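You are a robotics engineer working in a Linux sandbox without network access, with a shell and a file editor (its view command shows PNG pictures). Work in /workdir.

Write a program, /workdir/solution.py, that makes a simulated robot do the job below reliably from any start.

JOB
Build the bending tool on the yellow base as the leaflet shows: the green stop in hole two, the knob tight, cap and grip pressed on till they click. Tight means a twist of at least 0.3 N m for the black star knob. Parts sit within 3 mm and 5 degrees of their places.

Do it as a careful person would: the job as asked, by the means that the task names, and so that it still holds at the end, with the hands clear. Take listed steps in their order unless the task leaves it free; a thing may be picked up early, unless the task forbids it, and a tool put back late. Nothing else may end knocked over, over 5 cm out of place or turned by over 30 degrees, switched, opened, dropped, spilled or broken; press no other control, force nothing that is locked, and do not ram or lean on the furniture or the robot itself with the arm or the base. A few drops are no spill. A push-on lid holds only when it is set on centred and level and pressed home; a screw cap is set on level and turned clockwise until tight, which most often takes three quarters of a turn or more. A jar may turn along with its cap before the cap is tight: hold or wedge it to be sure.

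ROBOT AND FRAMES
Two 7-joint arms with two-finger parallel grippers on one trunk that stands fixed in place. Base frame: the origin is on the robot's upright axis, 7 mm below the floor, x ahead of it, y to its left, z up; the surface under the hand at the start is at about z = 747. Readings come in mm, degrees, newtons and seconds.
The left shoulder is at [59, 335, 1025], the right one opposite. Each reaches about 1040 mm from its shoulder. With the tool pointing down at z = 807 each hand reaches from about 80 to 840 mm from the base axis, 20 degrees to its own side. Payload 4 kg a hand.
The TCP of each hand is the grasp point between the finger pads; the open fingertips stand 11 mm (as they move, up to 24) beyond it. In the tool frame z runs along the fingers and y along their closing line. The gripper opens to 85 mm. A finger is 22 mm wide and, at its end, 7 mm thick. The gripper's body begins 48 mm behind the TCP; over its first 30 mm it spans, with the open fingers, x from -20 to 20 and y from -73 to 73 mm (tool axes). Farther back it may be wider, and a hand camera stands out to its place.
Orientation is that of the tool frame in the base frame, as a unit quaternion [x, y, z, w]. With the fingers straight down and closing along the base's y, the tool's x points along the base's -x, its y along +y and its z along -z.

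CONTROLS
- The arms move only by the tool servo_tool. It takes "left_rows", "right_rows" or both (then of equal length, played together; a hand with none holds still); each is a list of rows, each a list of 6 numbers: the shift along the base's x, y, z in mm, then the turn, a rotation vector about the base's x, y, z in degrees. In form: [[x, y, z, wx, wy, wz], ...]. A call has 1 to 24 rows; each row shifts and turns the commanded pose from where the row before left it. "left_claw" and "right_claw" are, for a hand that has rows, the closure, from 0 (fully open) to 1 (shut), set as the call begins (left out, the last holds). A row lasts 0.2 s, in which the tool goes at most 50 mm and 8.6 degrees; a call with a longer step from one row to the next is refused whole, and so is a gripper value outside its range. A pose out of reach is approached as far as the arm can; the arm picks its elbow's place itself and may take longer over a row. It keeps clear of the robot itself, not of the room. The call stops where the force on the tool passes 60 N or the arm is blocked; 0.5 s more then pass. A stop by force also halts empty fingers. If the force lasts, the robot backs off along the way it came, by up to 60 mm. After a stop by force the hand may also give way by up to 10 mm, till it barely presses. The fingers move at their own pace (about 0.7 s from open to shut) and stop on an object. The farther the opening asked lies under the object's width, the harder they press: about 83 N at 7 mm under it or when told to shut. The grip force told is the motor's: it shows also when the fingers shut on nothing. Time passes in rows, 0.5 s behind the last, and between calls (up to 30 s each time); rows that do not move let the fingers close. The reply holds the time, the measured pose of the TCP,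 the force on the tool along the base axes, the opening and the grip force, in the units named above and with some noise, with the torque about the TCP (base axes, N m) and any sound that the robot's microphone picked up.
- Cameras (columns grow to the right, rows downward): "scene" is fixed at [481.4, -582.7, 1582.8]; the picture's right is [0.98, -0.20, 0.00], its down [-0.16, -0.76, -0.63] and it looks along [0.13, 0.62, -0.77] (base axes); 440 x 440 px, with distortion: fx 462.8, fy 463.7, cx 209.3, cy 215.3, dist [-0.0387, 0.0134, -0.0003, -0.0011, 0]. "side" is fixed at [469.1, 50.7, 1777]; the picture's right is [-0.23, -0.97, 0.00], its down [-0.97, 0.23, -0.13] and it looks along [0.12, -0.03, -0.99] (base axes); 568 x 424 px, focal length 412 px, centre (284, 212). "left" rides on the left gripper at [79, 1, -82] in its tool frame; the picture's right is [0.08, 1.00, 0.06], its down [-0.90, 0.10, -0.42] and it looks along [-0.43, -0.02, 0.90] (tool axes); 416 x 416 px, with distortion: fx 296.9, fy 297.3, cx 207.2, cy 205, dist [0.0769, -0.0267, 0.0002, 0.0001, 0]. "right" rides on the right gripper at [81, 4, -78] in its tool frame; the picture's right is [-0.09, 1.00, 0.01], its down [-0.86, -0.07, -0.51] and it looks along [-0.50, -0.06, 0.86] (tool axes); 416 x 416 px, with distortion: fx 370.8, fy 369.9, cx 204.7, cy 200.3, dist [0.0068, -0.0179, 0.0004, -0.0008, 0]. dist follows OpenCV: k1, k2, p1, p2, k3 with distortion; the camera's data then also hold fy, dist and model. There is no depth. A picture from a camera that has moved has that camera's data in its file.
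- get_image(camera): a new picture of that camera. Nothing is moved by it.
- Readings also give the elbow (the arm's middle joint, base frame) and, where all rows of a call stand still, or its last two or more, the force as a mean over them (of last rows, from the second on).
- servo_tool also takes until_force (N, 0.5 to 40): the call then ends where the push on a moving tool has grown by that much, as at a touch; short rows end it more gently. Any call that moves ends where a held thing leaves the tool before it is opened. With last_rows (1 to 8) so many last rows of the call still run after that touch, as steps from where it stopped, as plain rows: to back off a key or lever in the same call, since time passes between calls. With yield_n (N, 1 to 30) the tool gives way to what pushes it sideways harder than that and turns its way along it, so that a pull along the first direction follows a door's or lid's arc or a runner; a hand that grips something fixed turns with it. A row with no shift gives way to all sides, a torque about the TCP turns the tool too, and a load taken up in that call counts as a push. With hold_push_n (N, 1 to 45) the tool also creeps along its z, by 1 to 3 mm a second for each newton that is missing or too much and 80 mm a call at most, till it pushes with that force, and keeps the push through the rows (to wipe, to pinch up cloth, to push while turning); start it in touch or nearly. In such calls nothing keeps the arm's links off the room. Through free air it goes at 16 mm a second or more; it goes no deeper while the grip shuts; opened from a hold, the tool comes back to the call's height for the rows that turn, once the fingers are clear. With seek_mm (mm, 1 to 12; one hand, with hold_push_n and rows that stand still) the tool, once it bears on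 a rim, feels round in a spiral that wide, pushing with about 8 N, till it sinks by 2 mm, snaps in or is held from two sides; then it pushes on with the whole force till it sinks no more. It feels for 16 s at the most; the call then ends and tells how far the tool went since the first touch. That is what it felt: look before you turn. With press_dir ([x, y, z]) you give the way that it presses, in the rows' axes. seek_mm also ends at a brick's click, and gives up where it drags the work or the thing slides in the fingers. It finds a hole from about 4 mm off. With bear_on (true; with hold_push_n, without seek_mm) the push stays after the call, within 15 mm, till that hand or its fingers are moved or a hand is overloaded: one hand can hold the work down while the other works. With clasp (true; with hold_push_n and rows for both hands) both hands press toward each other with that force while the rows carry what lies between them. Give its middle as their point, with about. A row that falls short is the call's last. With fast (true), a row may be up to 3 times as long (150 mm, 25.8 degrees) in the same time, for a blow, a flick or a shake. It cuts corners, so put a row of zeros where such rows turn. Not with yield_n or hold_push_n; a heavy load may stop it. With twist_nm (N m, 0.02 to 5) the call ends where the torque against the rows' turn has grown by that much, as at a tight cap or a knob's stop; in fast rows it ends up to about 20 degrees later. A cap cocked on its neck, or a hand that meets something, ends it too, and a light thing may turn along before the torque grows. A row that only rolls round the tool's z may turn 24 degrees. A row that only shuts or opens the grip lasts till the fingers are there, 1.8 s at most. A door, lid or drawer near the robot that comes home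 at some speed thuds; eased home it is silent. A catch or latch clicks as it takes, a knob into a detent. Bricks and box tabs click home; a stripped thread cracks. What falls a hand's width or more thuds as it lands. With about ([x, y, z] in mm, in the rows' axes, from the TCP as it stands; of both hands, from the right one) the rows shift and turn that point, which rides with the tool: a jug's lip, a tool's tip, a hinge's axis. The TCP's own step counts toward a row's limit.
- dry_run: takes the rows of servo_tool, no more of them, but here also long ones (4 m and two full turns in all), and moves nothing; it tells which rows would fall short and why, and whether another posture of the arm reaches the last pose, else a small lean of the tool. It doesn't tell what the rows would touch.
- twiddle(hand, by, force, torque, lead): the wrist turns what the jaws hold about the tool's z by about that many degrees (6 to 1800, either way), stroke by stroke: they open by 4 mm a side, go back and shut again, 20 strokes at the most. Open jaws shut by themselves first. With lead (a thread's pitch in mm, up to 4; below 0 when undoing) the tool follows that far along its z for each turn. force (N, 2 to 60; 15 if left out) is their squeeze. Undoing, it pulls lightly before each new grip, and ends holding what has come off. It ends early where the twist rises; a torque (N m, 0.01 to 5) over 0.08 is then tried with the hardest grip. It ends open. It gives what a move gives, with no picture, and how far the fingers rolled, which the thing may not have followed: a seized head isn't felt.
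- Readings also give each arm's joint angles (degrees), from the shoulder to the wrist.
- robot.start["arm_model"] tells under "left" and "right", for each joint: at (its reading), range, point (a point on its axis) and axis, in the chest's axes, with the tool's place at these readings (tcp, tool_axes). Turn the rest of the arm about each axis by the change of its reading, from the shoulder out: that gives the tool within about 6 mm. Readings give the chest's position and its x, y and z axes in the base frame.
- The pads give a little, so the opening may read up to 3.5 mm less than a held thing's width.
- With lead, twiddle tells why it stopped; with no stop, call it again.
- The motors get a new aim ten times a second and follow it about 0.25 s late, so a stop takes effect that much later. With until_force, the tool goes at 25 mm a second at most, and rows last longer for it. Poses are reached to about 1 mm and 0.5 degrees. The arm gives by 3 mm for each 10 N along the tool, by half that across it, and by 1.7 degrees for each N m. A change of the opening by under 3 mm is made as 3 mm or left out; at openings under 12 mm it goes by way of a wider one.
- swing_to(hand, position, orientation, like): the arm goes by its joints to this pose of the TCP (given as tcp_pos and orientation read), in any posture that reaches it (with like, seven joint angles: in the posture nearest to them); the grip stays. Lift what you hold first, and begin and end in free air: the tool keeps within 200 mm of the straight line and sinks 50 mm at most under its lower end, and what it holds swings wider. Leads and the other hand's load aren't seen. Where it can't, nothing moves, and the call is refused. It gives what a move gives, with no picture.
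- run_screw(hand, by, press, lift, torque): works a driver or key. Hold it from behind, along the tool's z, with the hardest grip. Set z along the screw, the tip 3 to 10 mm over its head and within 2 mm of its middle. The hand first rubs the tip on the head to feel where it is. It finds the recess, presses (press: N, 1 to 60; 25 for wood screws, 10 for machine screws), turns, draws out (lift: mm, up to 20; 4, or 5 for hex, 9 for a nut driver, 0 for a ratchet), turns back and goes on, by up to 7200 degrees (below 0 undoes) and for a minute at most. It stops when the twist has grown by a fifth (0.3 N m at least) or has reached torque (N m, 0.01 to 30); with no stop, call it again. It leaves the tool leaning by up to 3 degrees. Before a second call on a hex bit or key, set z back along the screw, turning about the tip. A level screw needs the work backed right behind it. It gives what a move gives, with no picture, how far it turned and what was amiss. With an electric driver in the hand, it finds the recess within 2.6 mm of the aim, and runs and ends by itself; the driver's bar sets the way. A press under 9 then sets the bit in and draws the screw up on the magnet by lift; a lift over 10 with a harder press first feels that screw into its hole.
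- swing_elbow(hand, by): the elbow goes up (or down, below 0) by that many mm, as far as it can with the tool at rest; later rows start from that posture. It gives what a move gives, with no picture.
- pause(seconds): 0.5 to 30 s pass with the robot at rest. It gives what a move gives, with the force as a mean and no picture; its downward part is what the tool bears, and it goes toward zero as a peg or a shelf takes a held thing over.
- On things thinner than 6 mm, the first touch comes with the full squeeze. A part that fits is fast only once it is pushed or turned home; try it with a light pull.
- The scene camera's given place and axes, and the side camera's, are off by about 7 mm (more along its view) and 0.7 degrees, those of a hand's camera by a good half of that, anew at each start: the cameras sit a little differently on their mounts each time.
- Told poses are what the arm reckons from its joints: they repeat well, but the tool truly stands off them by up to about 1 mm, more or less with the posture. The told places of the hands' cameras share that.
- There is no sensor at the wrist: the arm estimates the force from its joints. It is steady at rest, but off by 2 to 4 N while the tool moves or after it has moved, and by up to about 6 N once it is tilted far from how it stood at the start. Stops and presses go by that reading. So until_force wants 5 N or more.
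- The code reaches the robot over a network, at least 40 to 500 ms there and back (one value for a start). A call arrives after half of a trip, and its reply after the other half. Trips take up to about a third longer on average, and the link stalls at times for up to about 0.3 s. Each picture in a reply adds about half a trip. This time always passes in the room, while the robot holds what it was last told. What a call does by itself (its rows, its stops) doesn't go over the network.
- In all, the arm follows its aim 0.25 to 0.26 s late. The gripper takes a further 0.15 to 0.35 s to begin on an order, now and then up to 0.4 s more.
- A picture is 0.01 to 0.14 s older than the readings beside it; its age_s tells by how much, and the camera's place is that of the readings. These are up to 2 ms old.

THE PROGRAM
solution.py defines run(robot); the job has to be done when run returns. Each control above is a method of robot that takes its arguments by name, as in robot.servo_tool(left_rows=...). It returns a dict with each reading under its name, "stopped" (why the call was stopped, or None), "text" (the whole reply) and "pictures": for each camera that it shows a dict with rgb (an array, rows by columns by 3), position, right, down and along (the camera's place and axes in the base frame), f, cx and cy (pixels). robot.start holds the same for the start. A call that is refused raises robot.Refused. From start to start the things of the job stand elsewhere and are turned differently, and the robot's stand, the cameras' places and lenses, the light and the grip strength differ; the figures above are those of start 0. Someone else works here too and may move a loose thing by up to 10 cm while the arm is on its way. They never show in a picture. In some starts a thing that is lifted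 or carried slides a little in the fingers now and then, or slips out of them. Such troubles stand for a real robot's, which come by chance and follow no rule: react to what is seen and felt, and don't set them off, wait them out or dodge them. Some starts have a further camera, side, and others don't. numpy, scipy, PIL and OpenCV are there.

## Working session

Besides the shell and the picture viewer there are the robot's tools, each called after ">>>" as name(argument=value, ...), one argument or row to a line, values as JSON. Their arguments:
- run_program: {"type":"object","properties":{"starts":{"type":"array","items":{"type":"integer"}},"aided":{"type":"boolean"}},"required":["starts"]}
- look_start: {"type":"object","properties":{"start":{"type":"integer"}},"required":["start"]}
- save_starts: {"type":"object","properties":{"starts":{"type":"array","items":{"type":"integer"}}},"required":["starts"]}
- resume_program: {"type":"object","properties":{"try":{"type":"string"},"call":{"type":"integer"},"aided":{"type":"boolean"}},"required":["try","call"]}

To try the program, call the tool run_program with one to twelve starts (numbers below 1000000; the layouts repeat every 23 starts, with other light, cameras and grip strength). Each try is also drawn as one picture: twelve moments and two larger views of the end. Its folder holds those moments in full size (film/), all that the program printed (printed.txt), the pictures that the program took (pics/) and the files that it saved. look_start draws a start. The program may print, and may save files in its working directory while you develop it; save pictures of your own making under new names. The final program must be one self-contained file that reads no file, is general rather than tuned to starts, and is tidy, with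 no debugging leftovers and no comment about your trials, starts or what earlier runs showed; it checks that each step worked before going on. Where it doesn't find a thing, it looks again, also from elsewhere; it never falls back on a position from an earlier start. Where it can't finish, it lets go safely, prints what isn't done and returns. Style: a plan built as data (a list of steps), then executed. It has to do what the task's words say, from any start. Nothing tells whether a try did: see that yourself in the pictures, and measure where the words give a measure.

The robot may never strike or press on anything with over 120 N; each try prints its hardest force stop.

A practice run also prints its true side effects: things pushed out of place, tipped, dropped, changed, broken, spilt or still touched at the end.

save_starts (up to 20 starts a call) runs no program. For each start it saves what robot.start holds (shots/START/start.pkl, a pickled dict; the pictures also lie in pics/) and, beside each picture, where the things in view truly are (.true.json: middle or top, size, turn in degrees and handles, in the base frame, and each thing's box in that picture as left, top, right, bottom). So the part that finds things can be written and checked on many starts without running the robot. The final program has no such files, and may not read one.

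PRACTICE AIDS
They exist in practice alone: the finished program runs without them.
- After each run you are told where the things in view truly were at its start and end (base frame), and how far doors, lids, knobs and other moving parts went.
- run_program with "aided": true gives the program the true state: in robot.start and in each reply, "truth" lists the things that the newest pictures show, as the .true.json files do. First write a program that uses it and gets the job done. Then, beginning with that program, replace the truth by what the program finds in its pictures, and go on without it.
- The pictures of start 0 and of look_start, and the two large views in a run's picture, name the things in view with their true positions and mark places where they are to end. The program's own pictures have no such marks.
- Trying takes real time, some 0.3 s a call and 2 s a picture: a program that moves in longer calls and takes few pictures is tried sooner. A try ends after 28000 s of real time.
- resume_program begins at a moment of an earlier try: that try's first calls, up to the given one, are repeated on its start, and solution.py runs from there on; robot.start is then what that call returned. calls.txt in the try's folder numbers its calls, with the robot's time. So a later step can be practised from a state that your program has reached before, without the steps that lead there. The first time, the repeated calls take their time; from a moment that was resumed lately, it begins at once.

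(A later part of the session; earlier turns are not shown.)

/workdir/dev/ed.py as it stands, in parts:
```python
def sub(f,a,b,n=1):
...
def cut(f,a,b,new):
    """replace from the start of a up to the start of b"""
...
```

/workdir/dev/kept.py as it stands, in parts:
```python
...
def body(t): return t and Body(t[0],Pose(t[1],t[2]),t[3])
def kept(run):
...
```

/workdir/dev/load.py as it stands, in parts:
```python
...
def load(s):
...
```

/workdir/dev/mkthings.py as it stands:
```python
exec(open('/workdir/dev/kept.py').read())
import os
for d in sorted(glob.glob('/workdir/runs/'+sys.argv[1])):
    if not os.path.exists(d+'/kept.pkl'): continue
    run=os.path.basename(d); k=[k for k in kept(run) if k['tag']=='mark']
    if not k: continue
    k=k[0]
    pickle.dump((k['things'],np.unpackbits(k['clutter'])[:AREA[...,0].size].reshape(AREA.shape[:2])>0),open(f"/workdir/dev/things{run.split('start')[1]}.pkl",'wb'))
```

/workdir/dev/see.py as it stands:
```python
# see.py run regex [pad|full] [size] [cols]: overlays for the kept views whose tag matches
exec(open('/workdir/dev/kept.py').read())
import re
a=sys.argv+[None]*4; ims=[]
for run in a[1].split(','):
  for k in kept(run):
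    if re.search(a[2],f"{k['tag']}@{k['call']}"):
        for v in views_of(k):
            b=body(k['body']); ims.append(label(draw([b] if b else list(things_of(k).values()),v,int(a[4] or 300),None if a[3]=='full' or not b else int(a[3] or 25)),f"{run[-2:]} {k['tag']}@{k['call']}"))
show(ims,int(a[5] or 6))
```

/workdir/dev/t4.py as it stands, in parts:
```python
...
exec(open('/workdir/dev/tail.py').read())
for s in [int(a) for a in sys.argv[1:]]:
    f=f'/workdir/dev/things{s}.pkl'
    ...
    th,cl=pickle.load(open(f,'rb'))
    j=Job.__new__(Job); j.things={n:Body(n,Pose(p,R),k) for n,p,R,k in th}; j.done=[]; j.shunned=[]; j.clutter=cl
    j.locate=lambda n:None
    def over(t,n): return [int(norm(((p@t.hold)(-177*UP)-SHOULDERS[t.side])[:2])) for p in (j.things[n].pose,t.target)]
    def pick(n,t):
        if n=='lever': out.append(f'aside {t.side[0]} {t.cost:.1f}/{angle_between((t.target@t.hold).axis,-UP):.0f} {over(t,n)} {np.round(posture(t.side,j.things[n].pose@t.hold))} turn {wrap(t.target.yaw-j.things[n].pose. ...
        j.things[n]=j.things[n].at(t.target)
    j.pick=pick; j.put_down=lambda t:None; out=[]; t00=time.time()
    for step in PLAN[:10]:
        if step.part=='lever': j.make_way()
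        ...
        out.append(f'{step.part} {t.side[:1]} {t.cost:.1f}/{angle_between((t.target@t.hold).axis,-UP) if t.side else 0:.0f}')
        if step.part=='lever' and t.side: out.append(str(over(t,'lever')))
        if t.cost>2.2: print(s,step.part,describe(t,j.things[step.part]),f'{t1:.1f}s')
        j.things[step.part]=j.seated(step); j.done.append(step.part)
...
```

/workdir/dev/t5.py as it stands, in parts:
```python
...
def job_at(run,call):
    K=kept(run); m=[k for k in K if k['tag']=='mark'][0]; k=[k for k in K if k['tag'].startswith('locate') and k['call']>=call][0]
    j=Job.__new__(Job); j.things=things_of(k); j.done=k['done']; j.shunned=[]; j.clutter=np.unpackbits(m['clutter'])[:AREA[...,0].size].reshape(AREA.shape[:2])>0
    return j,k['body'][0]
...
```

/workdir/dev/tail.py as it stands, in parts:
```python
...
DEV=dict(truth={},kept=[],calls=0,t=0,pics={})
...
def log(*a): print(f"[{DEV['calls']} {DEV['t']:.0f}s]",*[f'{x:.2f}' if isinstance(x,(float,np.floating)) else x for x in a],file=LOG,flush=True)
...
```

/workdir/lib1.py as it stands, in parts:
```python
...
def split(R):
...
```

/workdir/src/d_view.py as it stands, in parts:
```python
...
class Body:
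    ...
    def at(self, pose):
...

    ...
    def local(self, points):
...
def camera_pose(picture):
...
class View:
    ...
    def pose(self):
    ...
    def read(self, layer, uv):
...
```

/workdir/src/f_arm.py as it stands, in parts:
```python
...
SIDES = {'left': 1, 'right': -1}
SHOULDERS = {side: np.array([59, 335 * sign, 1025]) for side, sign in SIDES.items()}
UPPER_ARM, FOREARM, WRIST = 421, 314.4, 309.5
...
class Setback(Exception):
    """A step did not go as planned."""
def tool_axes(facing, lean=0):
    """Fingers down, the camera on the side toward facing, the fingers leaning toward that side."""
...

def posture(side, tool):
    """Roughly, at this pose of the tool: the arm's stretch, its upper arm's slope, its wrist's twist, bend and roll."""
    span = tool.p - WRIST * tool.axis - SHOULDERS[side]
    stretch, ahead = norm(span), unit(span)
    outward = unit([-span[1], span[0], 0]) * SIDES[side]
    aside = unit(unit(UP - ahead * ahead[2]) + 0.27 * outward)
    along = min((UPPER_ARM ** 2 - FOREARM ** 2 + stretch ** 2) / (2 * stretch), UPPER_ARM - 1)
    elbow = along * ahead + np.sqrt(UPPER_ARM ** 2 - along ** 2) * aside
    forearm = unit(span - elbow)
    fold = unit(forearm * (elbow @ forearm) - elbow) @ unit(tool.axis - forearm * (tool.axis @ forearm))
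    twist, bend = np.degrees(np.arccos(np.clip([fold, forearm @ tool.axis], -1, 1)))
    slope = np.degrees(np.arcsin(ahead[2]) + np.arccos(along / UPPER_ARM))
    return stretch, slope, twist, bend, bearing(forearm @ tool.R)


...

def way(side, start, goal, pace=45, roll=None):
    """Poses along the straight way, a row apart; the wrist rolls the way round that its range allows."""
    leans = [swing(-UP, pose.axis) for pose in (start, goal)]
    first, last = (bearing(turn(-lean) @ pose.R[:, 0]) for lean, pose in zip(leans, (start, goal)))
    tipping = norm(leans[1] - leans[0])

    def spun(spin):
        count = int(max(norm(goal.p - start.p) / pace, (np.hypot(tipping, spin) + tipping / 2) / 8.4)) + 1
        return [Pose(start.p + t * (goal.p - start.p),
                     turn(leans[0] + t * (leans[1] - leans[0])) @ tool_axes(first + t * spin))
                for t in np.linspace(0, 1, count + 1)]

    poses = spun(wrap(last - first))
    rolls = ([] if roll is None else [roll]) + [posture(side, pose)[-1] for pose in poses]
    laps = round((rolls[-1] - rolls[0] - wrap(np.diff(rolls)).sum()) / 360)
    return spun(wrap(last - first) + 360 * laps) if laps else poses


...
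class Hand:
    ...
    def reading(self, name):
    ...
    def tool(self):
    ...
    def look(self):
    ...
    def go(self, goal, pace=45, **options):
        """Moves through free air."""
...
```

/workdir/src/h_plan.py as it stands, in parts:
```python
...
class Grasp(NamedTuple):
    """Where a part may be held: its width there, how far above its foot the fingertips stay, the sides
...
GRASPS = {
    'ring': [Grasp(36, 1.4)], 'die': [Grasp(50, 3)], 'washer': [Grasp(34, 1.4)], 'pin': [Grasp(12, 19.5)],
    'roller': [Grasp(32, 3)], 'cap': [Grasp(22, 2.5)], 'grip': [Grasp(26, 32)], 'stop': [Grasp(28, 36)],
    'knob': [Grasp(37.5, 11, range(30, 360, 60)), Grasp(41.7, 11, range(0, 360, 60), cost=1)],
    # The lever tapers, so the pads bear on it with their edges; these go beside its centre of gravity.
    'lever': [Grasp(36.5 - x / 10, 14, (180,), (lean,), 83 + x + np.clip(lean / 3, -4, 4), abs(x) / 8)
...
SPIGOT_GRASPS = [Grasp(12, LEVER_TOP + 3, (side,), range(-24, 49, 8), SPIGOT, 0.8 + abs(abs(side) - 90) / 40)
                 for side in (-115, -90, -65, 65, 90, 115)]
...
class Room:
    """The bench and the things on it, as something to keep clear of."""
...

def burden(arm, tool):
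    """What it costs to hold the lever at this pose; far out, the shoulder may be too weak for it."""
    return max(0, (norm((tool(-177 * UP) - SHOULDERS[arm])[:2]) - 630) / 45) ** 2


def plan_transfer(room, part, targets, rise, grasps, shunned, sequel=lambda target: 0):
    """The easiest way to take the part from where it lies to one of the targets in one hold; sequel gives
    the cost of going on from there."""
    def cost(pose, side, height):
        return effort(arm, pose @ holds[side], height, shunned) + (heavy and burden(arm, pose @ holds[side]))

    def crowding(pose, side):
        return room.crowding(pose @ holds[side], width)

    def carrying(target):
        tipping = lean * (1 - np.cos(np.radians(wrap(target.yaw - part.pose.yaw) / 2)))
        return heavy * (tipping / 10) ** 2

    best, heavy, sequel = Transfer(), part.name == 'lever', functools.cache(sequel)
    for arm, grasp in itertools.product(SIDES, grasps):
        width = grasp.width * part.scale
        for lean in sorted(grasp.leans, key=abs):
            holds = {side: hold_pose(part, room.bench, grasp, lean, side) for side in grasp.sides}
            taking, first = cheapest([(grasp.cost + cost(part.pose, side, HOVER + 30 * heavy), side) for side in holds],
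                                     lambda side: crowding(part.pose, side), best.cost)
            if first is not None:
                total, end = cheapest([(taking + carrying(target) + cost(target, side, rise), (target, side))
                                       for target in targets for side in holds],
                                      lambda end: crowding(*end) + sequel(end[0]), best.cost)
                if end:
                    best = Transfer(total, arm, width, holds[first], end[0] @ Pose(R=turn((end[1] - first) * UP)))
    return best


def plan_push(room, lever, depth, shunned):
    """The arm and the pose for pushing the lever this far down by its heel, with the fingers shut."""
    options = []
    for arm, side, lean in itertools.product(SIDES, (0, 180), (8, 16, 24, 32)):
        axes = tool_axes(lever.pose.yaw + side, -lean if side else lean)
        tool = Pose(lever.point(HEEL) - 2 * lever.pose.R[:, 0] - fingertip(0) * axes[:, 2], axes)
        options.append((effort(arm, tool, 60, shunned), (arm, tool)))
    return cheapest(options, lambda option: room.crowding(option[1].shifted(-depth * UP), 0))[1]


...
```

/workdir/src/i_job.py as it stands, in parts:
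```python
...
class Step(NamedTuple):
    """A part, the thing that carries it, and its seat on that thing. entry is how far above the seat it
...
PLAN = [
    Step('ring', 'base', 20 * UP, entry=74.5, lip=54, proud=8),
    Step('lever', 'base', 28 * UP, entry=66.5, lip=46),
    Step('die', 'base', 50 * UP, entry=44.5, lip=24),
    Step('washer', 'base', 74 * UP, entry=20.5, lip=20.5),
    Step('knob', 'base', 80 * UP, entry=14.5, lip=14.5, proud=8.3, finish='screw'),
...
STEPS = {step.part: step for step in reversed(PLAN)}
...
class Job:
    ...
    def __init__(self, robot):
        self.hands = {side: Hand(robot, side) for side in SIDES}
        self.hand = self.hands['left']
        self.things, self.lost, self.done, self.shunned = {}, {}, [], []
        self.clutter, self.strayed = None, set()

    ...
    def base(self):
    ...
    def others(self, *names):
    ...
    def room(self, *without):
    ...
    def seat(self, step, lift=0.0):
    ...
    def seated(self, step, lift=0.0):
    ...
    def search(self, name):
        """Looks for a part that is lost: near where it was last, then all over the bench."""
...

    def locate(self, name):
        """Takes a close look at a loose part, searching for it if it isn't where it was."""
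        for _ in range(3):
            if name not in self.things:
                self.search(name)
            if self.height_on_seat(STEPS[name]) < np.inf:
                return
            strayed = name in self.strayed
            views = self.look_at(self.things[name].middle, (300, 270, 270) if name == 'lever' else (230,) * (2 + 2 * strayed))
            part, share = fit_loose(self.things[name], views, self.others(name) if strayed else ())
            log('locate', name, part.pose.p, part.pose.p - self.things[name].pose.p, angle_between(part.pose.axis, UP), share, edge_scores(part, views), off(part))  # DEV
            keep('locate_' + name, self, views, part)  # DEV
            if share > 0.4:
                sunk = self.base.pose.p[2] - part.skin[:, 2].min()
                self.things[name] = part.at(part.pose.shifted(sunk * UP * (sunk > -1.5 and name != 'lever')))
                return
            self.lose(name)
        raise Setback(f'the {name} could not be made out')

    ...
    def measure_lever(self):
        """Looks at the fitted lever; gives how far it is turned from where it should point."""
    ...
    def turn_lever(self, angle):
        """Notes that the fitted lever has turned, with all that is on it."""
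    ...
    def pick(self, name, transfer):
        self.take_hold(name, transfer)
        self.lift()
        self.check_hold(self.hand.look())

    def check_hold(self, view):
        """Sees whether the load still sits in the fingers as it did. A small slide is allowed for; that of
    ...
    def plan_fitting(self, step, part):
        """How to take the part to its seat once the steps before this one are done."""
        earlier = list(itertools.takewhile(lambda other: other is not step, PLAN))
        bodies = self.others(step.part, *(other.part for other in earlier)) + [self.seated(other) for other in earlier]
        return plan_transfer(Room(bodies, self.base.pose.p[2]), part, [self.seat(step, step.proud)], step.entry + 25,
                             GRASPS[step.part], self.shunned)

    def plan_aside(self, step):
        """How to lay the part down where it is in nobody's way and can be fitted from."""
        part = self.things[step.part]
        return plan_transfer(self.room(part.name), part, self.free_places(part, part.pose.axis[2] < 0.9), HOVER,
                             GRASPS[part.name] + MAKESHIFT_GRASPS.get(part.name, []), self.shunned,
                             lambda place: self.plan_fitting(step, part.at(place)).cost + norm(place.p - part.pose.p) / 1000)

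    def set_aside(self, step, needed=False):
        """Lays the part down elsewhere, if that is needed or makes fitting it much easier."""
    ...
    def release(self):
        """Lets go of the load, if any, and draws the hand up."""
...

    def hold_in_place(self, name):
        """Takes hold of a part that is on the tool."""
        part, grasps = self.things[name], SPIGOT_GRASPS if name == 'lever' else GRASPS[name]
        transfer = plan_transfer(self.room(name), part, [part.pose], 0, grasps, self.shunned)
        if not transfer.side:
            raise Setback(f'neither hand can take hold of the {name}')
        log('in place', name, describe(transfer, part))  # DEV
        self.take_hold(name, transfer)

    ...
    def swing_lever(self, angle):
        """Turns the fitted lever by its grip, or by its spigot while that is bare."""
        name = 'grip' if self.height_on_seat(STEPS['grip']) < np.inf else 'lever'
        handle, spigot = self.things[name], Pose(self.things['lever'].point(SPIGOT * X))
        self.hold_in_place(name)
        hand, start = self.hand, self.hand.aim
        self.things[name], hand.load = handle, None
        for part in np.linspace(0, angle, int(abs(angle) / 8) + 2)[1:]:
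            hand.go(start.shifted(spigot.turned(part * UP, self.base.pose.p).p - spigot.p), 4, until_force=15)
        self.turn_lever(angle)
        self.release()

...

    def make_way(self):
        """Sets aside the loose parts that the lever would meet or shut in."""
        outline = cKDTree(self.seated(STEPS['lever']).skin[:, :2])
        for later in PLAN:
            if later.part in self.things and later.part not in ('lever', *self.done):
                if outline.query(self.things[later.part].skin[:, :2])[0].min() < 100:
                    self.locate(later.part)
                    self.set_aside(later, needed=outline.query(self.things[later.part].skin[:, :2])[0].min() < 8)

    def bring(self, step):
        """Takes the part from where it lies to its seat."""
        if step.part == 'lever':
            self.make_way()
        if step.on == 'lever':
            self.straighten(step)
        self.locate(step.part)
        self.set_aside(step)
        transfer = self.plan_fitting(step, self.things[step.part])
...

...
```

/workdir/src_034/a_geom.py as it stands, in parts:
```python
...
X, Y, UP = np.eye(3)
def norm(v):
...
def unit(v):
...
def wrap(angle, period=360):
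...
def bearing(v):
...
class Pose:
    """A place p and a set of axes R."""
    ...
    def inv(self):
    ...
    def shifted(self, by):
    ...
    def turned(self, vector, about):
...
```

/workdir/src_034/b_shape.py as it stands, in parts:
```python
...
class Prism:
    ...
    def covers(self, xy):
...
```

```bash
cd /workdir && export OMP_NUM_THREADS=1; W=220 ./lg 035_start29 80 112 'parked'; python dev/see.py 035_start29 'locate_ring@9|locate_ring@10' full 416 4
```

```text
88 base [627.04 41.03 740.26] -84.94 0.95 base 0.00 leaflet 0.00 cap 0.71 lever 0.71 ring 0.69 stop 0.65 holder 0.63 die 0.62 rest 0.61 knob 0.61 grip 0.58 washer 0.57 stand 0.57 roller 0.42 pin 0.33
88 == step 0 ring
95 locate ring [678.09 322.73 741.64] [-0.06 1.01 -0.89] 0.00 0.74 [0.77] err [-0.9 0.7 -0.6] tilt 0
95 SETBACK neither hand can take the ring to its seat 
99 == step 0 ring
106 locate ring [678.22 323.06 740.58] [0.13 0.33 0.33] 0.00 0.71 [0.73] err [-0.8 1.1 -1.6] tilt 0
106 SETBACK neither hand can take the ring to its seat 
110 == step 0 ring
```

View /workdir/pics/m.png

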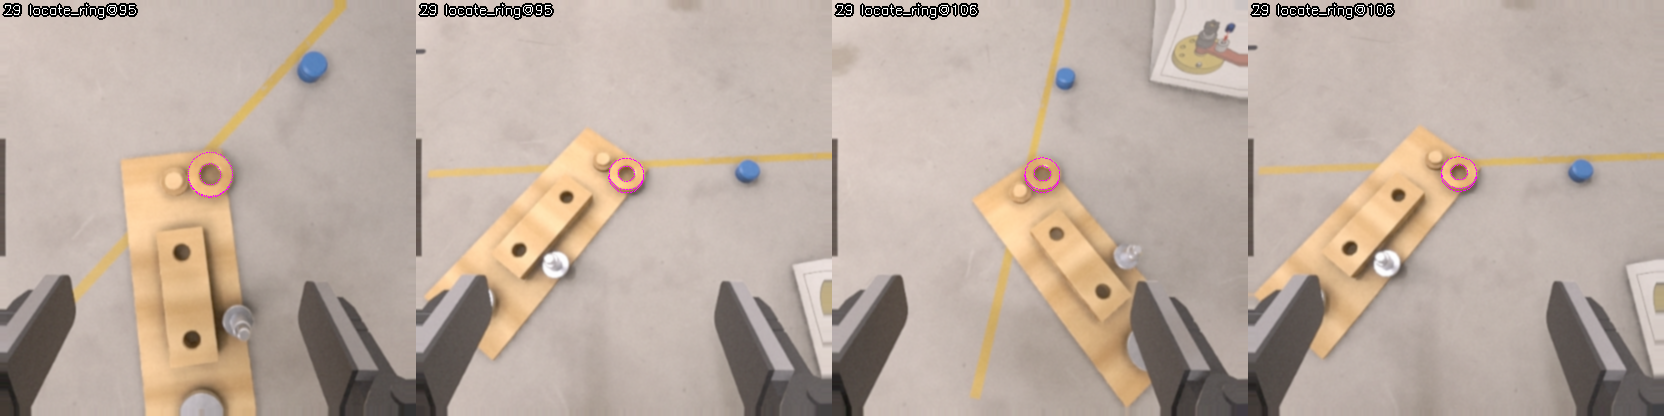

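```bash
cd /workdir && W=250 ./lg 035_start23 135 420 'parked|track|locate [^l]|sight|SETBACK the right hand was|== step' | sed -E 's/stopped stopped in row//; s/\(right hand\): the arm was blocked/BLK/' | head -50
```

```text
135 poke 3 -2.92 [-1.2 0.91 -2.92] [-2.2 -0.7 1.9]
148 inspect ring [0.21 0.17 -0.81] -0.42 0.00 0.67 err [1.2 -0.2 -1.1] tilt 0
187 locate lever [584.67 -146.01 747.77] [0.24 -0.59 -0.22] 4.69 0.81 [0.81] err [0.2 -0.8 -0.] tilt 5
187 fit lever right cost 3.53 pick yaw -56 slant 5 [546. 41. 26. 49. -107.] place [692. 4. 775.] yaw 104 slant 0 [708. 21. 15. 80. 77.]
188 UNWIND left [-17.3 17.4 20.9 83.7 -6.4 80. 8.5]
201 shut -0.48 36.40 36.65 76.1 [0.1 0.09 0.] 0.42 err [-0.2 0.1 -0.] tilt 5
205 hold 0.16 [-0.49 -0.06 1.61] 0.83 36.40 -12.90 err [-0.4 -0.5 -0.1] tilt 5
208 !!  3 BLK [703.0, -80.6, 852.8] [3.6, -2.7, -7.9] [0.43, 0.25, 0.03] [15.0, 75.1, -52.5, 18.1, 49.0, 97.6, 74.1]
209 !!  8 BLK [701.1, -79.8, 847.4] [0.8, -1.7, -8.6] [0.38, 0.14, 0.26] [15.2, 75.5, -50.6, 17.9, 47.0, 97.4, 74.6]
210 !!  24 BLK [698.5, -81.0, 841.0] [1.9, -1.1, -9.8] [0.24, 0.32, 0.22] [15.1, 75.6, -49.0, 18.7, 45.4, 97.0, 74.3]
212 HEAVY 0 [-5.3 -1.6 -0.4] [3.3 -1.6 -9.9]
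213 !!  5 BLK [664.0, -92.0, 811.3] [-0.5, -1.4, -10.9] [0.14, 0.07, 0.29] [12.0, 74.8, -48.0, 29.4, 43.1, 94.7, 70.1]
214 !!  24 BLK [663.4, -91.9, 809.6] [1.3, 0.4, -11.2] [-0.32, -0.02, 0.17] [11.7, 74.7, -47.4, 29.8, 41.9, 94.1, 70.5]
257 locate lever [638.8 -8. 769.94] [0.85 3.95 13.03] 11.43 0.68 [0.79] err [-0. 0.3 -0.1] tilt 11
257 fit lever right cost 3.71 pick yaw 103 slant 31 [641. 28. 18. 62. 104.] place [692. 4. 775.] yaw 104 slant 20 [700. 22. 5. 76. 91.]
270 shut 0.51 36.40 36.65 74.2 [0.41 -0.26 0.] 0.52 err [-0.1 -0.3 -0.1] tilt 11
274 hold 0.77 [0.34 -0.26 1.74] 0.66 36.40 -12.80 err [-0. -0. -0.] tilt 12
277 !!  1 BLK [706.0, -80.7, 872.3] [1.2, 1.0, -11.6] [-0.01, 0.22, 0.16] [1.4, 75.0, -66.1, 27.5, 41.0, 90.3, 76.5]
278 !!  5 BLK [705.7, -83.3, 872.0] [1.0, -1.5, -10.1] [0.2, 0.33, 0.27] [1.4, 74.6, -64.8, 27.8, 40.2, 90.2, 76.4]
279 !!  16 BLK [705.4, -82.4, 871.3] [1.0, -1.4, -11.2] [0.13, 0.44, 0.33] [2.0, 74.8, -63.9, 26.6, 39.1, 90.8, 77.1]
281 HEAVY 0 [-5.3 -0.9 -0.6] [2.4 -2.5 -11.3]
282 !!  5 BLK [674.8, -89.3, 848.0] [0.2, 0.0, -13.7] [-0.21, 0.09, 0.41] [-1.1, 75.2, -63.0, 34.0, 36.5, 89.5, 74.3]
332 locate lever [565.11 -131.19 747.96] [0.82 1.24 -0.28] 4.76 0.64 [0.76] err [0.2 0.5 0.1] tilt 5
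332 fit lever right cost 4.47 pick yaw 80 slant 25 [469. 45. 19. 30. 97.] place [692. 4. 775.] yaw 104 slant 20 [700. 22. 5. 76. 91.]
344 shut -0.87 36.70 36.65 75.9 [0.18 -0.11 0.] 0.47 err [-0.1 0.3 0.1] tilt 5
348 hold 0.12 [0.21 -0.01 1.85] 0.70 36.70 -12.70 err [0.1 -0.3 -0.4] tilt 5
351 !!  1 BLK [706.6, -81.5, 872.9] [0.7, -1.1, -10.2] [-0.04, 0.3, 0.41] [1.3, 76.7, -74.8, 26.9, 49.7, 92.3, 73.7]
352 !!  5 BLK [705.9, -82.6, 872.9] [1.0, 0.5, -9.0] [-0.04, 0.2, 0.38] [0.8, 76.0, -73.4, 28.6, 48.9, 91.3, 73.6]
353 !!  15 BLK [707.1, -82.9, 870.9] [0.2, -1.4, -10.7] [0.03, 0.24, 0.24] [1.7, 76.4, -72.3, 26.2, 47.7, 92.3, 75.0]
355 HEAVY 0 [-5.1 -0.5 0.] [1.9 -2.7 -12.4]
356 !!  5 BLK [680.8, -90.2, 860.3] [0.2, -0.2, -13.0] [-0.19, 0.24, 0.27] [-1.5, 76.2, -71.5, 33.0, 44.8, 91.7, 72.0]
405 locate lever [564.04 -131.84 748.05] [0.6 0.61 -0.36] 4.79 0.64 [0.76] err [0.7 -0.1 0.1] tilt 5
405 fit lever right cost 5.03 pick yaw 80 slant 5 [498. 46. 17. 39. 54.] place [692. 4. 775.] yaw 104 slant 0 [708. 21. 15. 80. 77.]
417 shut -0.21 36.40 36.65 76.1 [0.31 0.16 0.] 0.46 err [-0.4 -0.2 0.1] tilt 5
```

```bash
cd /workdir && for s in 26 28 32; do echo "# $s"; W=330 ./lg 035_start$s 0 9999 | grep -B2 '!! reach' | grep -v '^--' | head -7; done; grep -n "reach" runs/035_start26/calls.txt | head -2 | cut -c1-300
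```

```text
# 26
963 track 15 [0.4 0.4 0.] -0.11 0.40 err [1.3 -0.5 -0.5] tilt 90
967 shut 0.20 32.90 33.59 49.0 [-0.09 0.05 -0.] 0.60 err [1.3 -0.4 0.5] tilt 90
969 !! reach ['left_joint angles: [-61.6, 23.1, -44.6, 81.9, 16.4, 81.6, -13.0]', 'right_joint angles: [67.8, 94.7, -100.6, 34.5, 136.0, 118.0, 57.5]', 'right hand out of reach, approached as far as the arm can: row 1 (row 1: the arm would meet the other arm; short by 4.0 mm and 0.0 degrees)']
969 SETBACK the right hand was stopped (out of reach) 
971 !! reach ['left_joint angles: [-61.6, 23.1, -44.6, 81.9, 16.4, 81.6, -13.0]', 'right_joint angles: [67.8, 94.7, -100.6, 34.5, 136.0, 118.0, 57.5]', 'right hand out of reach, approached as far as the arm can: row 1 (row 1: the arm would meet the other arm; short by 4.0 mm and 0.0 degrees)']
971 SETBACK the right hand was stopped (out of reach) 
974 !! reach ['left_joint angles: [-61.6, 23.1, -44.6, 81.9, 16.4, 81.6, -13.0]', 'right_joint angles: [81.4, 75.5, 1.5, 36.0, 37.4, 86.8, 60.5]', 'right hand out of reach, approached as far as the arm can: row 7 (row 7: the arm would meet the other arm; short by 5.0 mm and 0.0 degrees)']
# 28
218 hold 1.63 [-2.8 0.11 1.52] 0.58 12.60 -6.80 err [0.5 0.6 -0.5] tilt 1
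218 SLID err [1.4 0.4 -3.7] tilt 1
227 !! reach ['left_joint angles: [-50.2, 19.7, -26.2, 82.1, 8.7, 80.5, -5.9]', 'right_joint angles: [101.1, 38.2, 72.0, 113.2, 134.6, -41.6, -175.4]', "right hand out of reach, approached as far as the arm can: row 3 (row 3: the arm would meet the robot's body; short by 40.0 mm and 3.0 degrees)"]
227 SETBACK the right hand was stopped (out of reach) 
230 !! reach ['left_joint angles: [-50.2, 19.7, -26.2, 82.1, 8.7, 80.5, -5.9]', 'right_joint angles: [101.1, 38.2, 72.0, 113.2, 134.6, -41.6, -175.4]', "right hand out of reach, approached as far as the arm can: row 1 (row 1: the arm would meet the robot's body; short by 4.0 mm and 0.0 degrees)"]
# 32
432 shut 0.04 41.60 41.38 79.7 [-1.4 2.26 0.] 0.51 err [-2.3 2.5 -0.1] tilt 0
436 hold 0.07 [-0.02 0.02 0.12] 0.47 41.60 -0.30 err [-2.9 -0.3 2.4] tilt 0
437 !! reach ['left_joint angles: [-57.1, 21.1, -36.5, 82.3, 12.4, 80.5, -9.7]', 'right_joint angles: [86.9, 61.3, 14.7, 53.2, 33.3, 60.8, -100.8]', 'right hand out of reach, approached as far as the arm can: row 15 (row 15: the arm would meet the other arm; short by 4.0 mm and 3.0 degrees)']
437 SETBACK the right hand was stopped (out of reach) 
442 !! reach ['left_joint angles: [-57.1, 21.1, -36.5, 82.3, 12.4, 80.5, -9.7]', 'right_joint angles: [74.1, 60.3, -16.7, 58.4, 55.9, 66.3, 76.1]', 'right hand out of reach, approached as far as the arm can: row 10 (row 10: the arm would meet the other arm; short by 5.0 mm and 0.0 degrees)']
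454 == step 4 knob
464 locate knob [348.44 313.56 911.42] [0.02 -1.09 -0.38] 0.36 0.03 [-0.02] err [4.5 -1.5 166.3] tilt 0
```

```bash
cd /workdir && export OMP_NUM_THREADS=1; cat > dev/t_mom.py <<'E'
exec(open('/workdir/dev/kept.py').read())
import os,re
def moment(side,tool,weight):
    span = tool.p - WRIST * tool.axis - SHOULDERS[side]
    stretch, ahead = norm(span), unit(span)
    aside = unit(UP - ahead * ahead[2])
    along = min((UPPER_ARM ** 2 - FOREARM ** 2 + stretch ** 2) / (2 * stretch), UPPER_ARM - 1)
    elbow = along * ahead + np.sqrt(UPPER_ARM ** 2 - along ** 2) * aside
    return norm((19.4*elbow+19.1*span+(10.2+weight)*(tool.p-SHOULDERS[side]))[:2])/1000
rows=[]
for d in sorted(glob.glob('/workdir/runs/03[2-9]_*')+glob.glob('/workdir/runs/04*')):
    if not os.path.exists(d+'/kept.pkl') or not re.search(sys.argv[1],d): continue
    run=os.path.basename(d); L=[(int(m[1]),m[2]) for l in open(d+'/log.txt') if (m:=re.match(r'\[(\d+) \d+s\] +(.*)',l))]
    K=kept(run); holds=[k['call'] for k in K if k['tag']=='hold_lever']
    W=[-float(s.split(' err')[0].split()[-1]) for c,s in L if c in holds and s.startswith('hold')]
    if not W: continue
    w=np.median(W); prev=None
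    for k in K:
        if k['tag']=='shut_lever' or (k['tag']=='tipping' and prev!='tipping'):
            n,s,o=k['views'][0]; c=k['cams'][s]; tool=camera_pose(k['pics'][n])@Pose(c[0],c[1]).inv()
            ev=[('H' if 'HEAVY' in t else 'B') for cc,t in L if k['call']<=cc<=k['call']+(5 if k['tag'][0]=='s' else 12) and ('HEAVY' in t or ('blocked' in t and t.startswith('!!')))]
            rows.append((moment(s,tool,w),run[1:3]+'/'+run[9:],k['tag'][:4],round(w,1),''.join(ev)))
        prev=k['tag']
print(' | '.join(f'{r[0]:.1f} '+' '.join(map(str,r[1:])) for r in sorted(rows) if r[0]>29 or r[4]))
print(sorted({r[1]:float(r[3]) for r in rows}.values()))
print(moment('right',Pose([703,-80.6,853],tool_axes(104)),12),moment('right',Pose([664,-92,811],tool_axes(104)),12))
E
python dev/t_mom.py .
```

```text
29.0 33/19 shut 6.2  | 29.0 35/32 shut 5.5  | 29.2 33/21 shut 6.9  | 29.2 34/7 tipp 6.8  | 29.2 35/28 tipp 6.2  | 29.3 34/7 shut 6.8  | 29.5 33/7 shut 7.1  | 29.5 32/5 shut 6.0  | 29.5 35/35 shut 6.0  | 29.7 35/26 shut 5.4  | 29.8 35/22 shut 3.6  | 29.9 35/32 tipp 5.5  | 30.0 35/35 tipp 6.0  | 30.1 33/19 shut 6.2  | 30.3 34/22 shut 4.2  | 30.4 33/20 shut 4.0  | 30.6 35/34 shut 5.3  | 30.8 34/10 shut 10.3  | 31.0 34/7 shut 6.8  | 31.1 35/27 shut 3.6  | 31.1 33/21 shut 6.9  | 31.1 35/36 shut 5.1  | 31.2 34/10 shut 10.3  | 31.2 34/1 tipp 6.4  | 31.2 33/7 shut 7.1  | 31.9 35/23 shut 12.7  | 32.0 32/6 shut 11.3  | 33.2 32/6 shut 11.3  | 33.2 34/10 tipp 10.3  | 33.9 32/5 shut 6.0  | 33.9 35/23 shut 12.7  | 34.1 35/28 shut 6.2 H | 34.4 35/23 shut 12.7  | 34.8 35/23 shut 12.7  | 34.9 35/23 shut 12.7  | 34.9 32/6 shut 11.3 H | 35.3 33/15 shut 9.0 HH | 36.7 35/23 tipp 12.7 
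[1.1, 1.6, 2.0, 2.7, 2.9, 3.3, 3.6, 3.6, 3.8, 4.0, 4.0, 4.2, 4.2, 4.8, 5.1, 5.1, 5.3, 5.4, 5.5, 6.0, 6.0, 6.2, 6.2, 6.4, 6.8, 6.9, 7.1, 9.0, 10.3, 11.3, 12.7]
35.98551071949012 33.9396619604967
```

```bash
cd /workdir && export OMP_NUM_THREADS=1; cat > dev/t_fk.py <<'E'
exec(open('/workdir/dev/common.py').read())
import re
st=pickle.load(open('/workdir/shots/0/start.pkl','rb')); M=st['arm_model']
def fk(side,q):
    m=M[side]; T=Pose(); pts=[]
    J=m['joints'] if 'joints' in m else [dict(at=a,point=p,axis=x) for a,p,x in zip(m['at'],m['point'],m['axis'])]
    for j,a in zip(J,q):
        pts.append(T(j['point'])); T=T@Pose().turned(np.array(j['axis'])*(a-j['at']),np.array(j['point'],float))
    return np.array(pts+[T(m['tcp'])])+[0,0,1025]
for f in sorted(glob.glob('/workdir/runs/'+sys.argv[1]+'/log.txt')):
    last=None
    for l in open(f):
        if '!! reach' in l:
            side='right' if 'right hand out' in l else 'left'; q=eval(re.search(side+r'_joint angles: (\[.*?\])',l)[1])
            if q==last: continue
            last=q; P=fk(side,q); print(f[14:25],l.split()[0],side,re.search(r'\(row \d+: (.*?);',l)[1][-22:],'elbow',P[3].round(),'wrist',P[5].round(),'tcp',P[7].round())
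E
python dev/t_fk.py '03*'; W=200 ./lg 035_start28 190 260 'parked|track|sight|!! reach'; W=200 ./lg 035_start26 940 1010 | grep -E "aside|fit"
```

```text
035_start26 [969 right uld meet the other arm elbow [231.  54. 997.] wrist [ 168.  362. 1014.] tcp [348. 259. 784.]
035_start26 [974 right uld meet the other arm elbow [ 126.   72. 1130.] wrist [ 168.  362. 1015.] tcp [348. 258. 785.]
035_start26 [975 right uld meet the other arm elbow [ 126.   72. 1131.] wrist [ 168.  362. 1016.] tcp [348. 258. 786.]
035_start26 [1001 right uld meet the other arm elbow [  69.   74. 1142.] wrist [ 167.  362. 1061.] tcp [345. 257. 832.]
035_start26 [1029 right uld meet the other arm elbow [ 126.   54. 1184.] wrist [ 157.  354. 1093.] tcp [347. 252. 871.]
035_start26 [1033 right uld meet the other arm elbow [ 122.   44. 1208.] wrist [ 156.  354. 1165.] tcp [346. 252. 943.]
035_start28 [227 right  meet the robot's body elbow [  19.  -68. 1352.] wrist [ 287.  -17. 1196.] tcp [386.  11. 904.]
035_start32 [437 right uld meet the other arm elbow [  86.   39. 1226.] wrist [ 158.  318. 1101.] tcp [368. 329. 873.]
035_start32 [442 right uld meet the other arm elbow [ 165.   19. 1235.] wrist [ 159.  301. 1095.] tcp [340. 314. 844.]
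035_start32 [469 right uld meet the other arm elbow [ 146.  -15. 1291.] wrist [  74.  276. 1197.] tcp [234. 304. 933.]
035_start32 [1083 right uld meet the other arm elbow [ 166.  -14. 1282.] wrist [ 101.  269. 1162.] tcp [251. 391. 920.]
191 locate cap [688.25 -212.21 739.41] [0.16 -0.13 1.41] 0.00 0.62 [0.78] err [0.3 -0.2 -0.3] tilt 0
201 locate lever [817.26 57.78 743.39] [-0.18 0.14 0.05] 0.03 0.59 [0.76] err [0.2 -1.2 -0.4] tilt 0
201 aside lever inf right cost 9.53 pick yaw 9 slant 24 [689. 22. 23. 48. -17.] place [377. 152. 741.] yaw 8 slant 24 [346. 53. 104. 27. -138.]
213 shut -0.18 12.60 12.45 87.4 [0.32 0.32 -0.] 0.60 err [1.3 0. -0.4] tilt 0
214 HEAVY 0 [-4.31 -0.77 8.52] [1.1 1.9 -6.9]
218 hold 1.63 [-2.8 0.11 1.52] 0.58 12.60 -6.80 err [0.5 0.6 -0.5] tilt 1
218 SLID err [1.4 0.4 -3.7] tilt 1
227 SETBACK the right hand was stopped (out of reach) 
230 SETBACK the right hand was stopped (out of reach) 
231 UNWIND right [15.2 33.3 81.6 84.2 147.2 -90.3 -145.5]
232 == step 1 lever
239 locate die [565.42 -126.58 740.18] [0.09 0.23 0.91] 0.36 0.64 [0.73] err [0.4 -0.5 0.6] tilt 0
246 locate knob [736.47 -91.71 739.37] [-0.06 0.24 0.26] 0.00 0.81 [0.81] err [0.5 -0.7 -0.2] tilt 0
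253 locate cap [688.42 -212.15 739.16] [0.16 0.06 0.06] 0.00 0.64 [0.81] err [0.4 -0.1 -0.6] tilt 0
954 fit roller right cost 3.32 pick yaw 149 slant 42 [712. 9. 53. 93. 57.] place [614. 99. 786.] yaw 107 slant 49 [657. 22. 38. 63. 109.]
997 fit roller right cost 3.18 pick yaw 150 slant 42 [705. 11. 53. 91. 56.] place [614. 99. 786.] yaw 107 slant 49 [657. 22. 38. 63. 109.]
```

```bash
cd /workdir && export OMP_NUM_THREADS=1
python - <<'E'
exec(open('/workdir/dev/ed.py').read())
J='src/i_job.py'; H='src/h_plan.py'; F='src/f_arm.py'
cut(F,'def posture','def way(','''def limbs(side, tool):
    """Roughly where the elbow and the wrist are, from the shoulder, at this pose of the tool."""
    wrist = tool.p - WRIST * tool.axis - SHOULDERS[side]
    ahead, outward = unit(wrist), unit([-wrist[1], wrist[0], 0]) * SIDES[side]
    aside = unit(unit(UP - ahead * ahead[2]) + 0.27 * outward)
    along = min((UPPER_ARM ** 2 - FOREARM ** 2 + wrist @ wrist) / (2 * norm(wrist)), UPPER_ARM - 1)
    return along * ahead + np.sqrt(UPPER_ARM ** 2 - along ** 2) * aside, wrist


def posture(side, tool):
    """Roughly, at this pose of the tool: the arm's stretch, its upper arm's slope, its wrist's twist, bend and roll."""
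    elbow, wrist = limbs(side, tool)
    forearm = unit(wrist - elbow)
    fold = unit(forearm * (elbow @ forearm) - elbow) @ unit(tool.axis - forearm * (tool.axis @ forearm))
    cosines = fold, forearm @ tool.axis, unit(wrist)[2], unit(wrist) @ elbow / UPPER_ARM
    twist, bend, dip, spread = np.degrees(np.arccos(np.clip(cosines, -1, 1)))
    return norm(wrist), 90 - dip + spread, twist, bend, bearing(forearm @ tool.R)


def strain(side, tool):
    """0 for a pose that is easy for the arm, 1 at the edge of what it can do, infinite beyond."""
    stretch, slope, twist, bend, roll = posture(side, tool)
    from_other_arm = norm((tool(-WRIST * UP) - SHOULDERS[side] * [1, -1, 1])[:2])
    worst = max(0, (stretch - 660) / 68, (360 - stretch) / 70, (slope - 74) / 16, (twist - 50) / 55,
                (40 - bend) / 22, (bend - 90) / 20, (abs(roll) - 70) / 75, (290 - from_other_arm) / 120)
    return worst ** 2 if worst <= 1 else np.inf


def moment(side, tool, weight):
    """The shoulder's load in N m, with this weight in the hand."""
    elbow, wrist = limbs(side, tool)
    return norm((19.4 * elbow + 19.1 * wrist + (10.2 + weight) * (tool.p - SHOULDERS[side]))[:2]) / 1000


''')
cut(H,'def burden','    """The easiest way','''def burden(arm, tool, weight):
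    """What it costs to hold this weight at this pose; far out, the shoulder may be too weak for it."""
    return max(0, (moment(arm, tool, weight) - 31) / 2) ** 2


def plan_transfer(room, part, targets, rise, grasps, shunned, weight=0, sequel=lambda target: 0):
''')
sub(H,"(heavy and burden(arm, pose @ holds[side]))","(heavy and burden(arm, pose @ holds[side], weight))")
sub(H,"'ring': [Grasp(36, 1.4)], 'die': [Grasp(50, 3)], 'washer': [Grasp(34, 1.4)], 'pin': [Grasp(12, 19.5)],\n    'roller': [Grasp(32, 3)], 'cap'",
      "'ring': [Grasp(36, 1.4), Grasp(36, 3.5, cost=1)], 'washer': [Grasp(34, 1.4), Grasp(34, 2.8, cost=1)],\n    'die': [Grasp(50, 3)], 'pin': [Grasp(12, 19.5)], 'roller': [Grasp(32, 3)],\n    'cap'")
sub(H,"def plan_push(",'''def free_turns(room, lever):
    """The angles by which the fitted lever can swing without meeting anything."""
    def clear(angle):
        skin = lever.at(lever.pose.turned(angle * UP, lever.pose.p)).skin[lever.shape.skin[:, 0] > 32]
        return room.tree.query(skin[::3], distance_upper_bound=5)[0].min() > 4

    sweeps = [list(itertools.takewhile(clear, range(5 * sign, 130 * sign, 5 * sign))) for sign in (1, -1)]
    return sorted((angle for sweep in sweeps for angle in sweep[:-1]), key=abs)


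def plan_push(''')
cut(J,"        return plan_transfer(Room(bodies","    def plan_aside","""        room, seat = Room(bodies, self.base.pose.p[2]), self.seat(step, step.proud)
        turns = free_turns(room, self.seated(step)) if step.part == 'lever' else []
        targets = {seat: 0} | {seat.turned(angle * UP, seat.p): 1 + abs(angle) / 100 for angle in turns if angle % 15 == 0}
        return plan_transfer(room, part, targets, step.entry + 25, GRASPS[step.part], self.shunned, self.lever_weight, targets.get)

""")
sub(J,"MAKESHIFT_GRASPS.get(part.name, []), self.shunned,\n","MAKESHIFT_GRASPS.get(part.name, []), self.shunned, self.lever_weight,\n")
sub(J,"self.clutter, self.strayed = None, set()","self.clutter, self.strayed, self.lever_weight = None, set(), 10")
sub(J,"""        self.check_hold(self.hand.look())
""","""        self.check_hold(self.hand.look())
        self.lever_weight = max(self.lever_weight, 1 - self.hand.reading('ft_force')[2])
""")
sub(J,"""    Step('die', 'base'""","""    Step('lever', 'base', 28 * UP, entry=66.5, lip=46, finish='align'),
    Step('die', 'base'""")
cut(J,"    def hold_in_place","        if not transfer.side",'''    def hold_in_place(self, name, angle=0):
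        """Takes hold of a part that is on the tool, such that the hand can follow it round the post by this angle."""
        part, grasps = self.things[name], SPIGOT_GRASPS if name == 'lever' else GRASPS[name]
        transfer = plan_transfer(self.room(name), part, [part.pose.turned(angle * UP, self.base.pose.p)], 0, grasps, self.shunned)
''')
cut(J,"        handle, spigot = self.things","    def make_way",'''        handle = self.things[name]
        self.hold_in_place(name, angle)
        hand, start = self.hand, self.hand.aim
        self.things[name], hand.load = handle, None
        for part in np.linspace(0, angle, int(abs(angle) / 8) + 2)[1:]:
            hand.go(start.turned(part * UP, self.base.pose.p), 4, until_force=15)
        self.turn_lever(angle)
        self.release()

    def align(self, step, tolerances=(6, 6, 6, 6, 6)):
        """Swings the lever until it points about as in the leaflet."""
        for tolerance in tolerances:
            askew = self.measure_lever()
            log('askew', askew)  # DEV
            if abs(askew) < tolerance:
                return
            self.swing_lever(np.clip(-askew, -62, 62))
        raise Setback(f'the {step.part} does not point as it should')

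    def straighten(self, step):
        self.align(step, (0.5, 0.6, 0.8, 1.0))

    def uncover(self, step):
        """Swings the lever off a part that it shuts in, sets the part aside and swings the lever back."""
        def frees(angle):
            self.turn_lever(angle)
            transfer = self.plan_aside(step)
            self.turn_lever(-angle)
            return bool(transfer.side)

        self.measure_lever()
        turns = free_turns(self.room(*self.done), self.things['lever'])
        angle = next((angle for angle in turns if abs(angle) in (30, 45, 60) and frees(angle)), 0)
        log('uncover', angle)  # DEV
        if angle:
            self.swing_lever(angle)
            self.locate(step.part)
            self.set_aside(step, needed=True)
            self.align(STEPS['lever'])

''')
sub(J,"            self.straighten(step)\n        self.locate","            self.align(STEPS['lever'])\n        self.locate")
sub(J,"""                sunk = self.base.pose.p[2] - part.skin[:, 2].min()
                self.things[name] = part.at(part.pose.shifted(sunk * UP * (sunk > -1.5 and name != 'lever')))
""","""                sunk = self.level_under(part) - part.skin[:, 2].min()
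                self.things[name] = part.at(part.pose.shifted(sunk * UP * (-1.5 < sunk < 4 and name != 'lever')))
""")
sub(J,"    def locate(self, name):",'''    def level_under(self, part):
        """The height of the bench, or of the base or the holder's board if the part is on that."""
        boards = [self.base] + [body for body in self.others() if body.name == 'holder' and part.name != 'pin']
        return self.base.pose.p[2] + sum(board.shape.solids[0].z1 * board.scale for board in boards
                                         if board.shape.solids[0].covers(board.local(part.middle)[:2]))

    def locate(self, name):''')
sub('dev/t4.py',"j.shunned=[]; j.clutter=cl","j.shunned=[]; j.clutter=cl; j.lever_weight=10")
sub('dev/t4.py',"for step in PLAN[:10]:","for step in [s for s in PLAN if s.finish not in('align','straighten')]:")
sub('dev/t4.py',"[int(norm(((p@t.hold)(-177*UP)-SHOULDERS[t.side])[:2])) for p","[int(round(moment(t.side,p@t.hold,10))) for p")
sub('dev/t4.py',"out.append(str(over(t,'lever')))","out.append(str(over(t,'lever'))+f' askew {wrap(t.target.yaw-j.base.pose.yaw):.0f}')")
sub('dev/t4.py',"for s in [int","log=lambda *a:None\nfor s in [int")
sub('dev/t4.py',"if t.cost>2.2: print","if t.cost>2.6 and not os.environ.get('L'): print")
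sub('dev/t4.py'," {np.round(posture(t.side,j.things[n].pose@t.hold))}"," strain {strain(t.side,j.things[n].pose@t.hold):.1f} {strain(t.side,t.target@t.hold):.1f} w{t.width:.0f}")
sub('dev/t5.py',"j.shunned=[];","j.shunned=[]; j.lever_weight=10;")
E
python dev/mkthings.py '035_*'; (L=1 python dev/t4.py $(seq 0 17) > /tmp/t4a 2>&1 &  L=1 python dev/t4.py 18 19 20 21 22 23 25 26 27 28 29 31 32 34 35 36 > /tmp/t4b 2>&1; wait); cat /tmp/t4a /tmp/t4b | cut -c1-200
```

```text
0 ring l 0.7/12 | lever r 2.2/0 | [27, 32] askew -60 | (push l 16 0.1) 3s
1 ring l 0.7/12 | lever r 1.5/10 | [31, 31] askew -30 | (push l 16 0.1) 20s
2 ring l 0.5/0 | lever r 0.4/0 | [31, 32] askew 0 | (push l 16 0.1) 22s
3 ring l 0.9/24 | lever l 1.3/10 | [31, 32] askew 0 | (push l 16 0.1) 19s
4 ring l 0.6/0 | aside l 9.2/30 [35, 25] strain 0.3 0.4 w11 turn -0 | lever l 1.6/20 | [23, 30] askew 0 | (push l 16 0.1) 28s
5 ring l 0.9/12 | aside r 13.5/24 [37, 21] strain 0.2 1.0 w12 turn 1 | lever r 1.0/10 | [25, 33] askew 0 | (push l 16 0.1) 11s
6 ring l 0.5/0 | aside r 5.3/40 [33, 27] strain 0.5 0.9 w11 turn 6 | lever r 0.5/20 | [31, 31] askew 0 | (push l 16 0.1) 11s
7 ring l 0.8/24 | aside r 4.7/32 [33, 27] strain 0.3 0.8 w12 turn -7 | lever r 0.2/10 | [31, 31] askew 0 | (push l 24 0.3) 16s
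8 ring l 0.7/24 | aside r 2.6/24 [32, 24] strain 0.0 0.7 w11 turn 2 | lever r 0.1/0 | [29, 31] askew 0 | (push l 32 0.6) 30s
9 ring l 0.7/0 | lever r 2.0/20 | [32, 31] askew -30 | (push l 16 0.1) 1s
10 ring l 0.7/12 | aside r 2.1/5 [31, 25] strain 0.0 0.0 w34 turn 46 | lever l 1.9/0 | [32, 31] askew -75 | (push l 16 0.1) 26s
11 ring l 0.8/12 | aside r 4.1/32 [33, 25] strain 0.1 0.8 w12 turn 13 | lever r 0.1/0 | [31, 31] askew 0 | (push l 16 0.1) 32s
12 ring l 0.7/12 | lever r 1.0/0 | [30, 30] askew 0 | (push l 24 0.3) 5s
13 ring l 0.7/12 | aside r 3.4/24 [32, 19] strain 0.2 0.0 w12 turn -63 | lever r 0.2/0 | [22, 30] askew 0 | (push l 16 0.1) 24s
14 ring l 0.9/24 | aside r 2.7/24 [32, 25] strain 0.0 0.5 w13 turn 16 | lever r 0.1/0 | [30, 30] askew 0 | (push l 16 0.1) 19s
15 ring l 0.5/0 | lever l 8.2/30 | [36, 31] askew 0 | (push l 16 0.1) 13s
16 ring l 0.7/24 | aside r 3.6/24 [33, 22] strain 0.4 0.0 w11 turn -33 | lever r 0.2/0 | [25, 32] askew 0 | (push l 16 0.1) 20s
17 ring l 0.5/12 | lever r 3.3/20 | [33, 30] askew -30 | (push l 16 0.1) 32s
18 ring l 0.9/24 | aside r 4.1/32 [33, 27] strain 0.6 0.7 w13 turn 1 | lever r 0.2/10 | [31, 29] askew 0 | (push l 16 0.1) 31s
19 ring l 1.0/24 | aside r 3.9/32 [33, 27] strain 0.0 0.8 w12 turn 6 | lever r 0.2/10 | [31, 31] askew 0 | (push l 16 0.1) 21s
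20 ring l 0.6/0 | aside r 2.2/17 [32, 24] strain 0.0 0.2 w12 turn 6 | lever r 0.1/0 | [29, 29] askew 0 | (push l 16 0.1) 21s
21 ring l 0.9/24 | aside r 3.5/32 [32, 25] strain 0.3 0.7 w13 turn 15 | lever r 0.1/0 | [31, 30] askew 0 | (push l 16 0.1) 23s
22 ring l 0.7/12 | aside r 1.9/24 [31, 26] strain 0.0 0.3 w12 turn -12 | lever r 0.1/0 | [31, 29] askew 0 | (push l 16 0.1) 27s
23 ring l 0.8/12 | lever r 2.1/0 | [28, 32] askew -60 | (push l 16 0.1) 3s
25 ring l 0.5/0 | lever r 0.3/0 | [31, 32] askew 0 | (push l 16 0.1) 22s
26 ring l 0.9/24 | lever l 1.3/10 | [31, 32] askew 0 | (push l 16 0.1) 21s
27 ring l 0.5/0 | aside l 11.1/40 [35, 30] strain 0.2 0.3 w11 turn -100 | lever r 2.0/20 | [31, 31] askew -45 | (push l 16 0.1) 25s
28 ring l 0.9/12 | aside r 13.3/24 [37, 21] strain 0.2 1.0 w12 turn 1 | lever r 1.0/10 | [25, 33] askew 0 | (push l 16 0.1) 11s
29 ring l 0.5/0 | aside r 5.3/40 [33, 27] strain 0.5 0.9 w11 turn 6 | lever r 0.5/20 | [31, 31] askew 0 | (push l 16 0.1) 11s
31 ring l 0.7/24 | aside r 2.6/24 [32, 24] strain 0.0 0.7 w11 turn 2 | lever r 0.1/0 | [29, 31] askew 0 | (push l 32 0.6) 20s
32 ring l 0.7/0 | lever r 2.0/20 | [32, 31] askew -30 | (push l 16 0.1) 1s
34 ring l 0.8/12 | aside r 4.7/24 [34, 23] strain 0.0 0.7 w12 turn 13 | lever r 0.1/0 | [28, 31] askew 0 | (push l 16 0.1) 37s
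35 ring l 0.7/24 | aside r 3.7/24 [33, 25] strain 0.1 0.7 w11 turn 15 | lever r 0.7/20 | [28, 32] askew 0 | (push l 32 1.0) 35s
36 ring l 0.7/12 | aside r 6.1/34 [32, 32] strain 0.4 0.2 w12 turn -2 | lever l 2.1/0 | [24, 31] askew -75 | (push l 16 0.1) 27s
```

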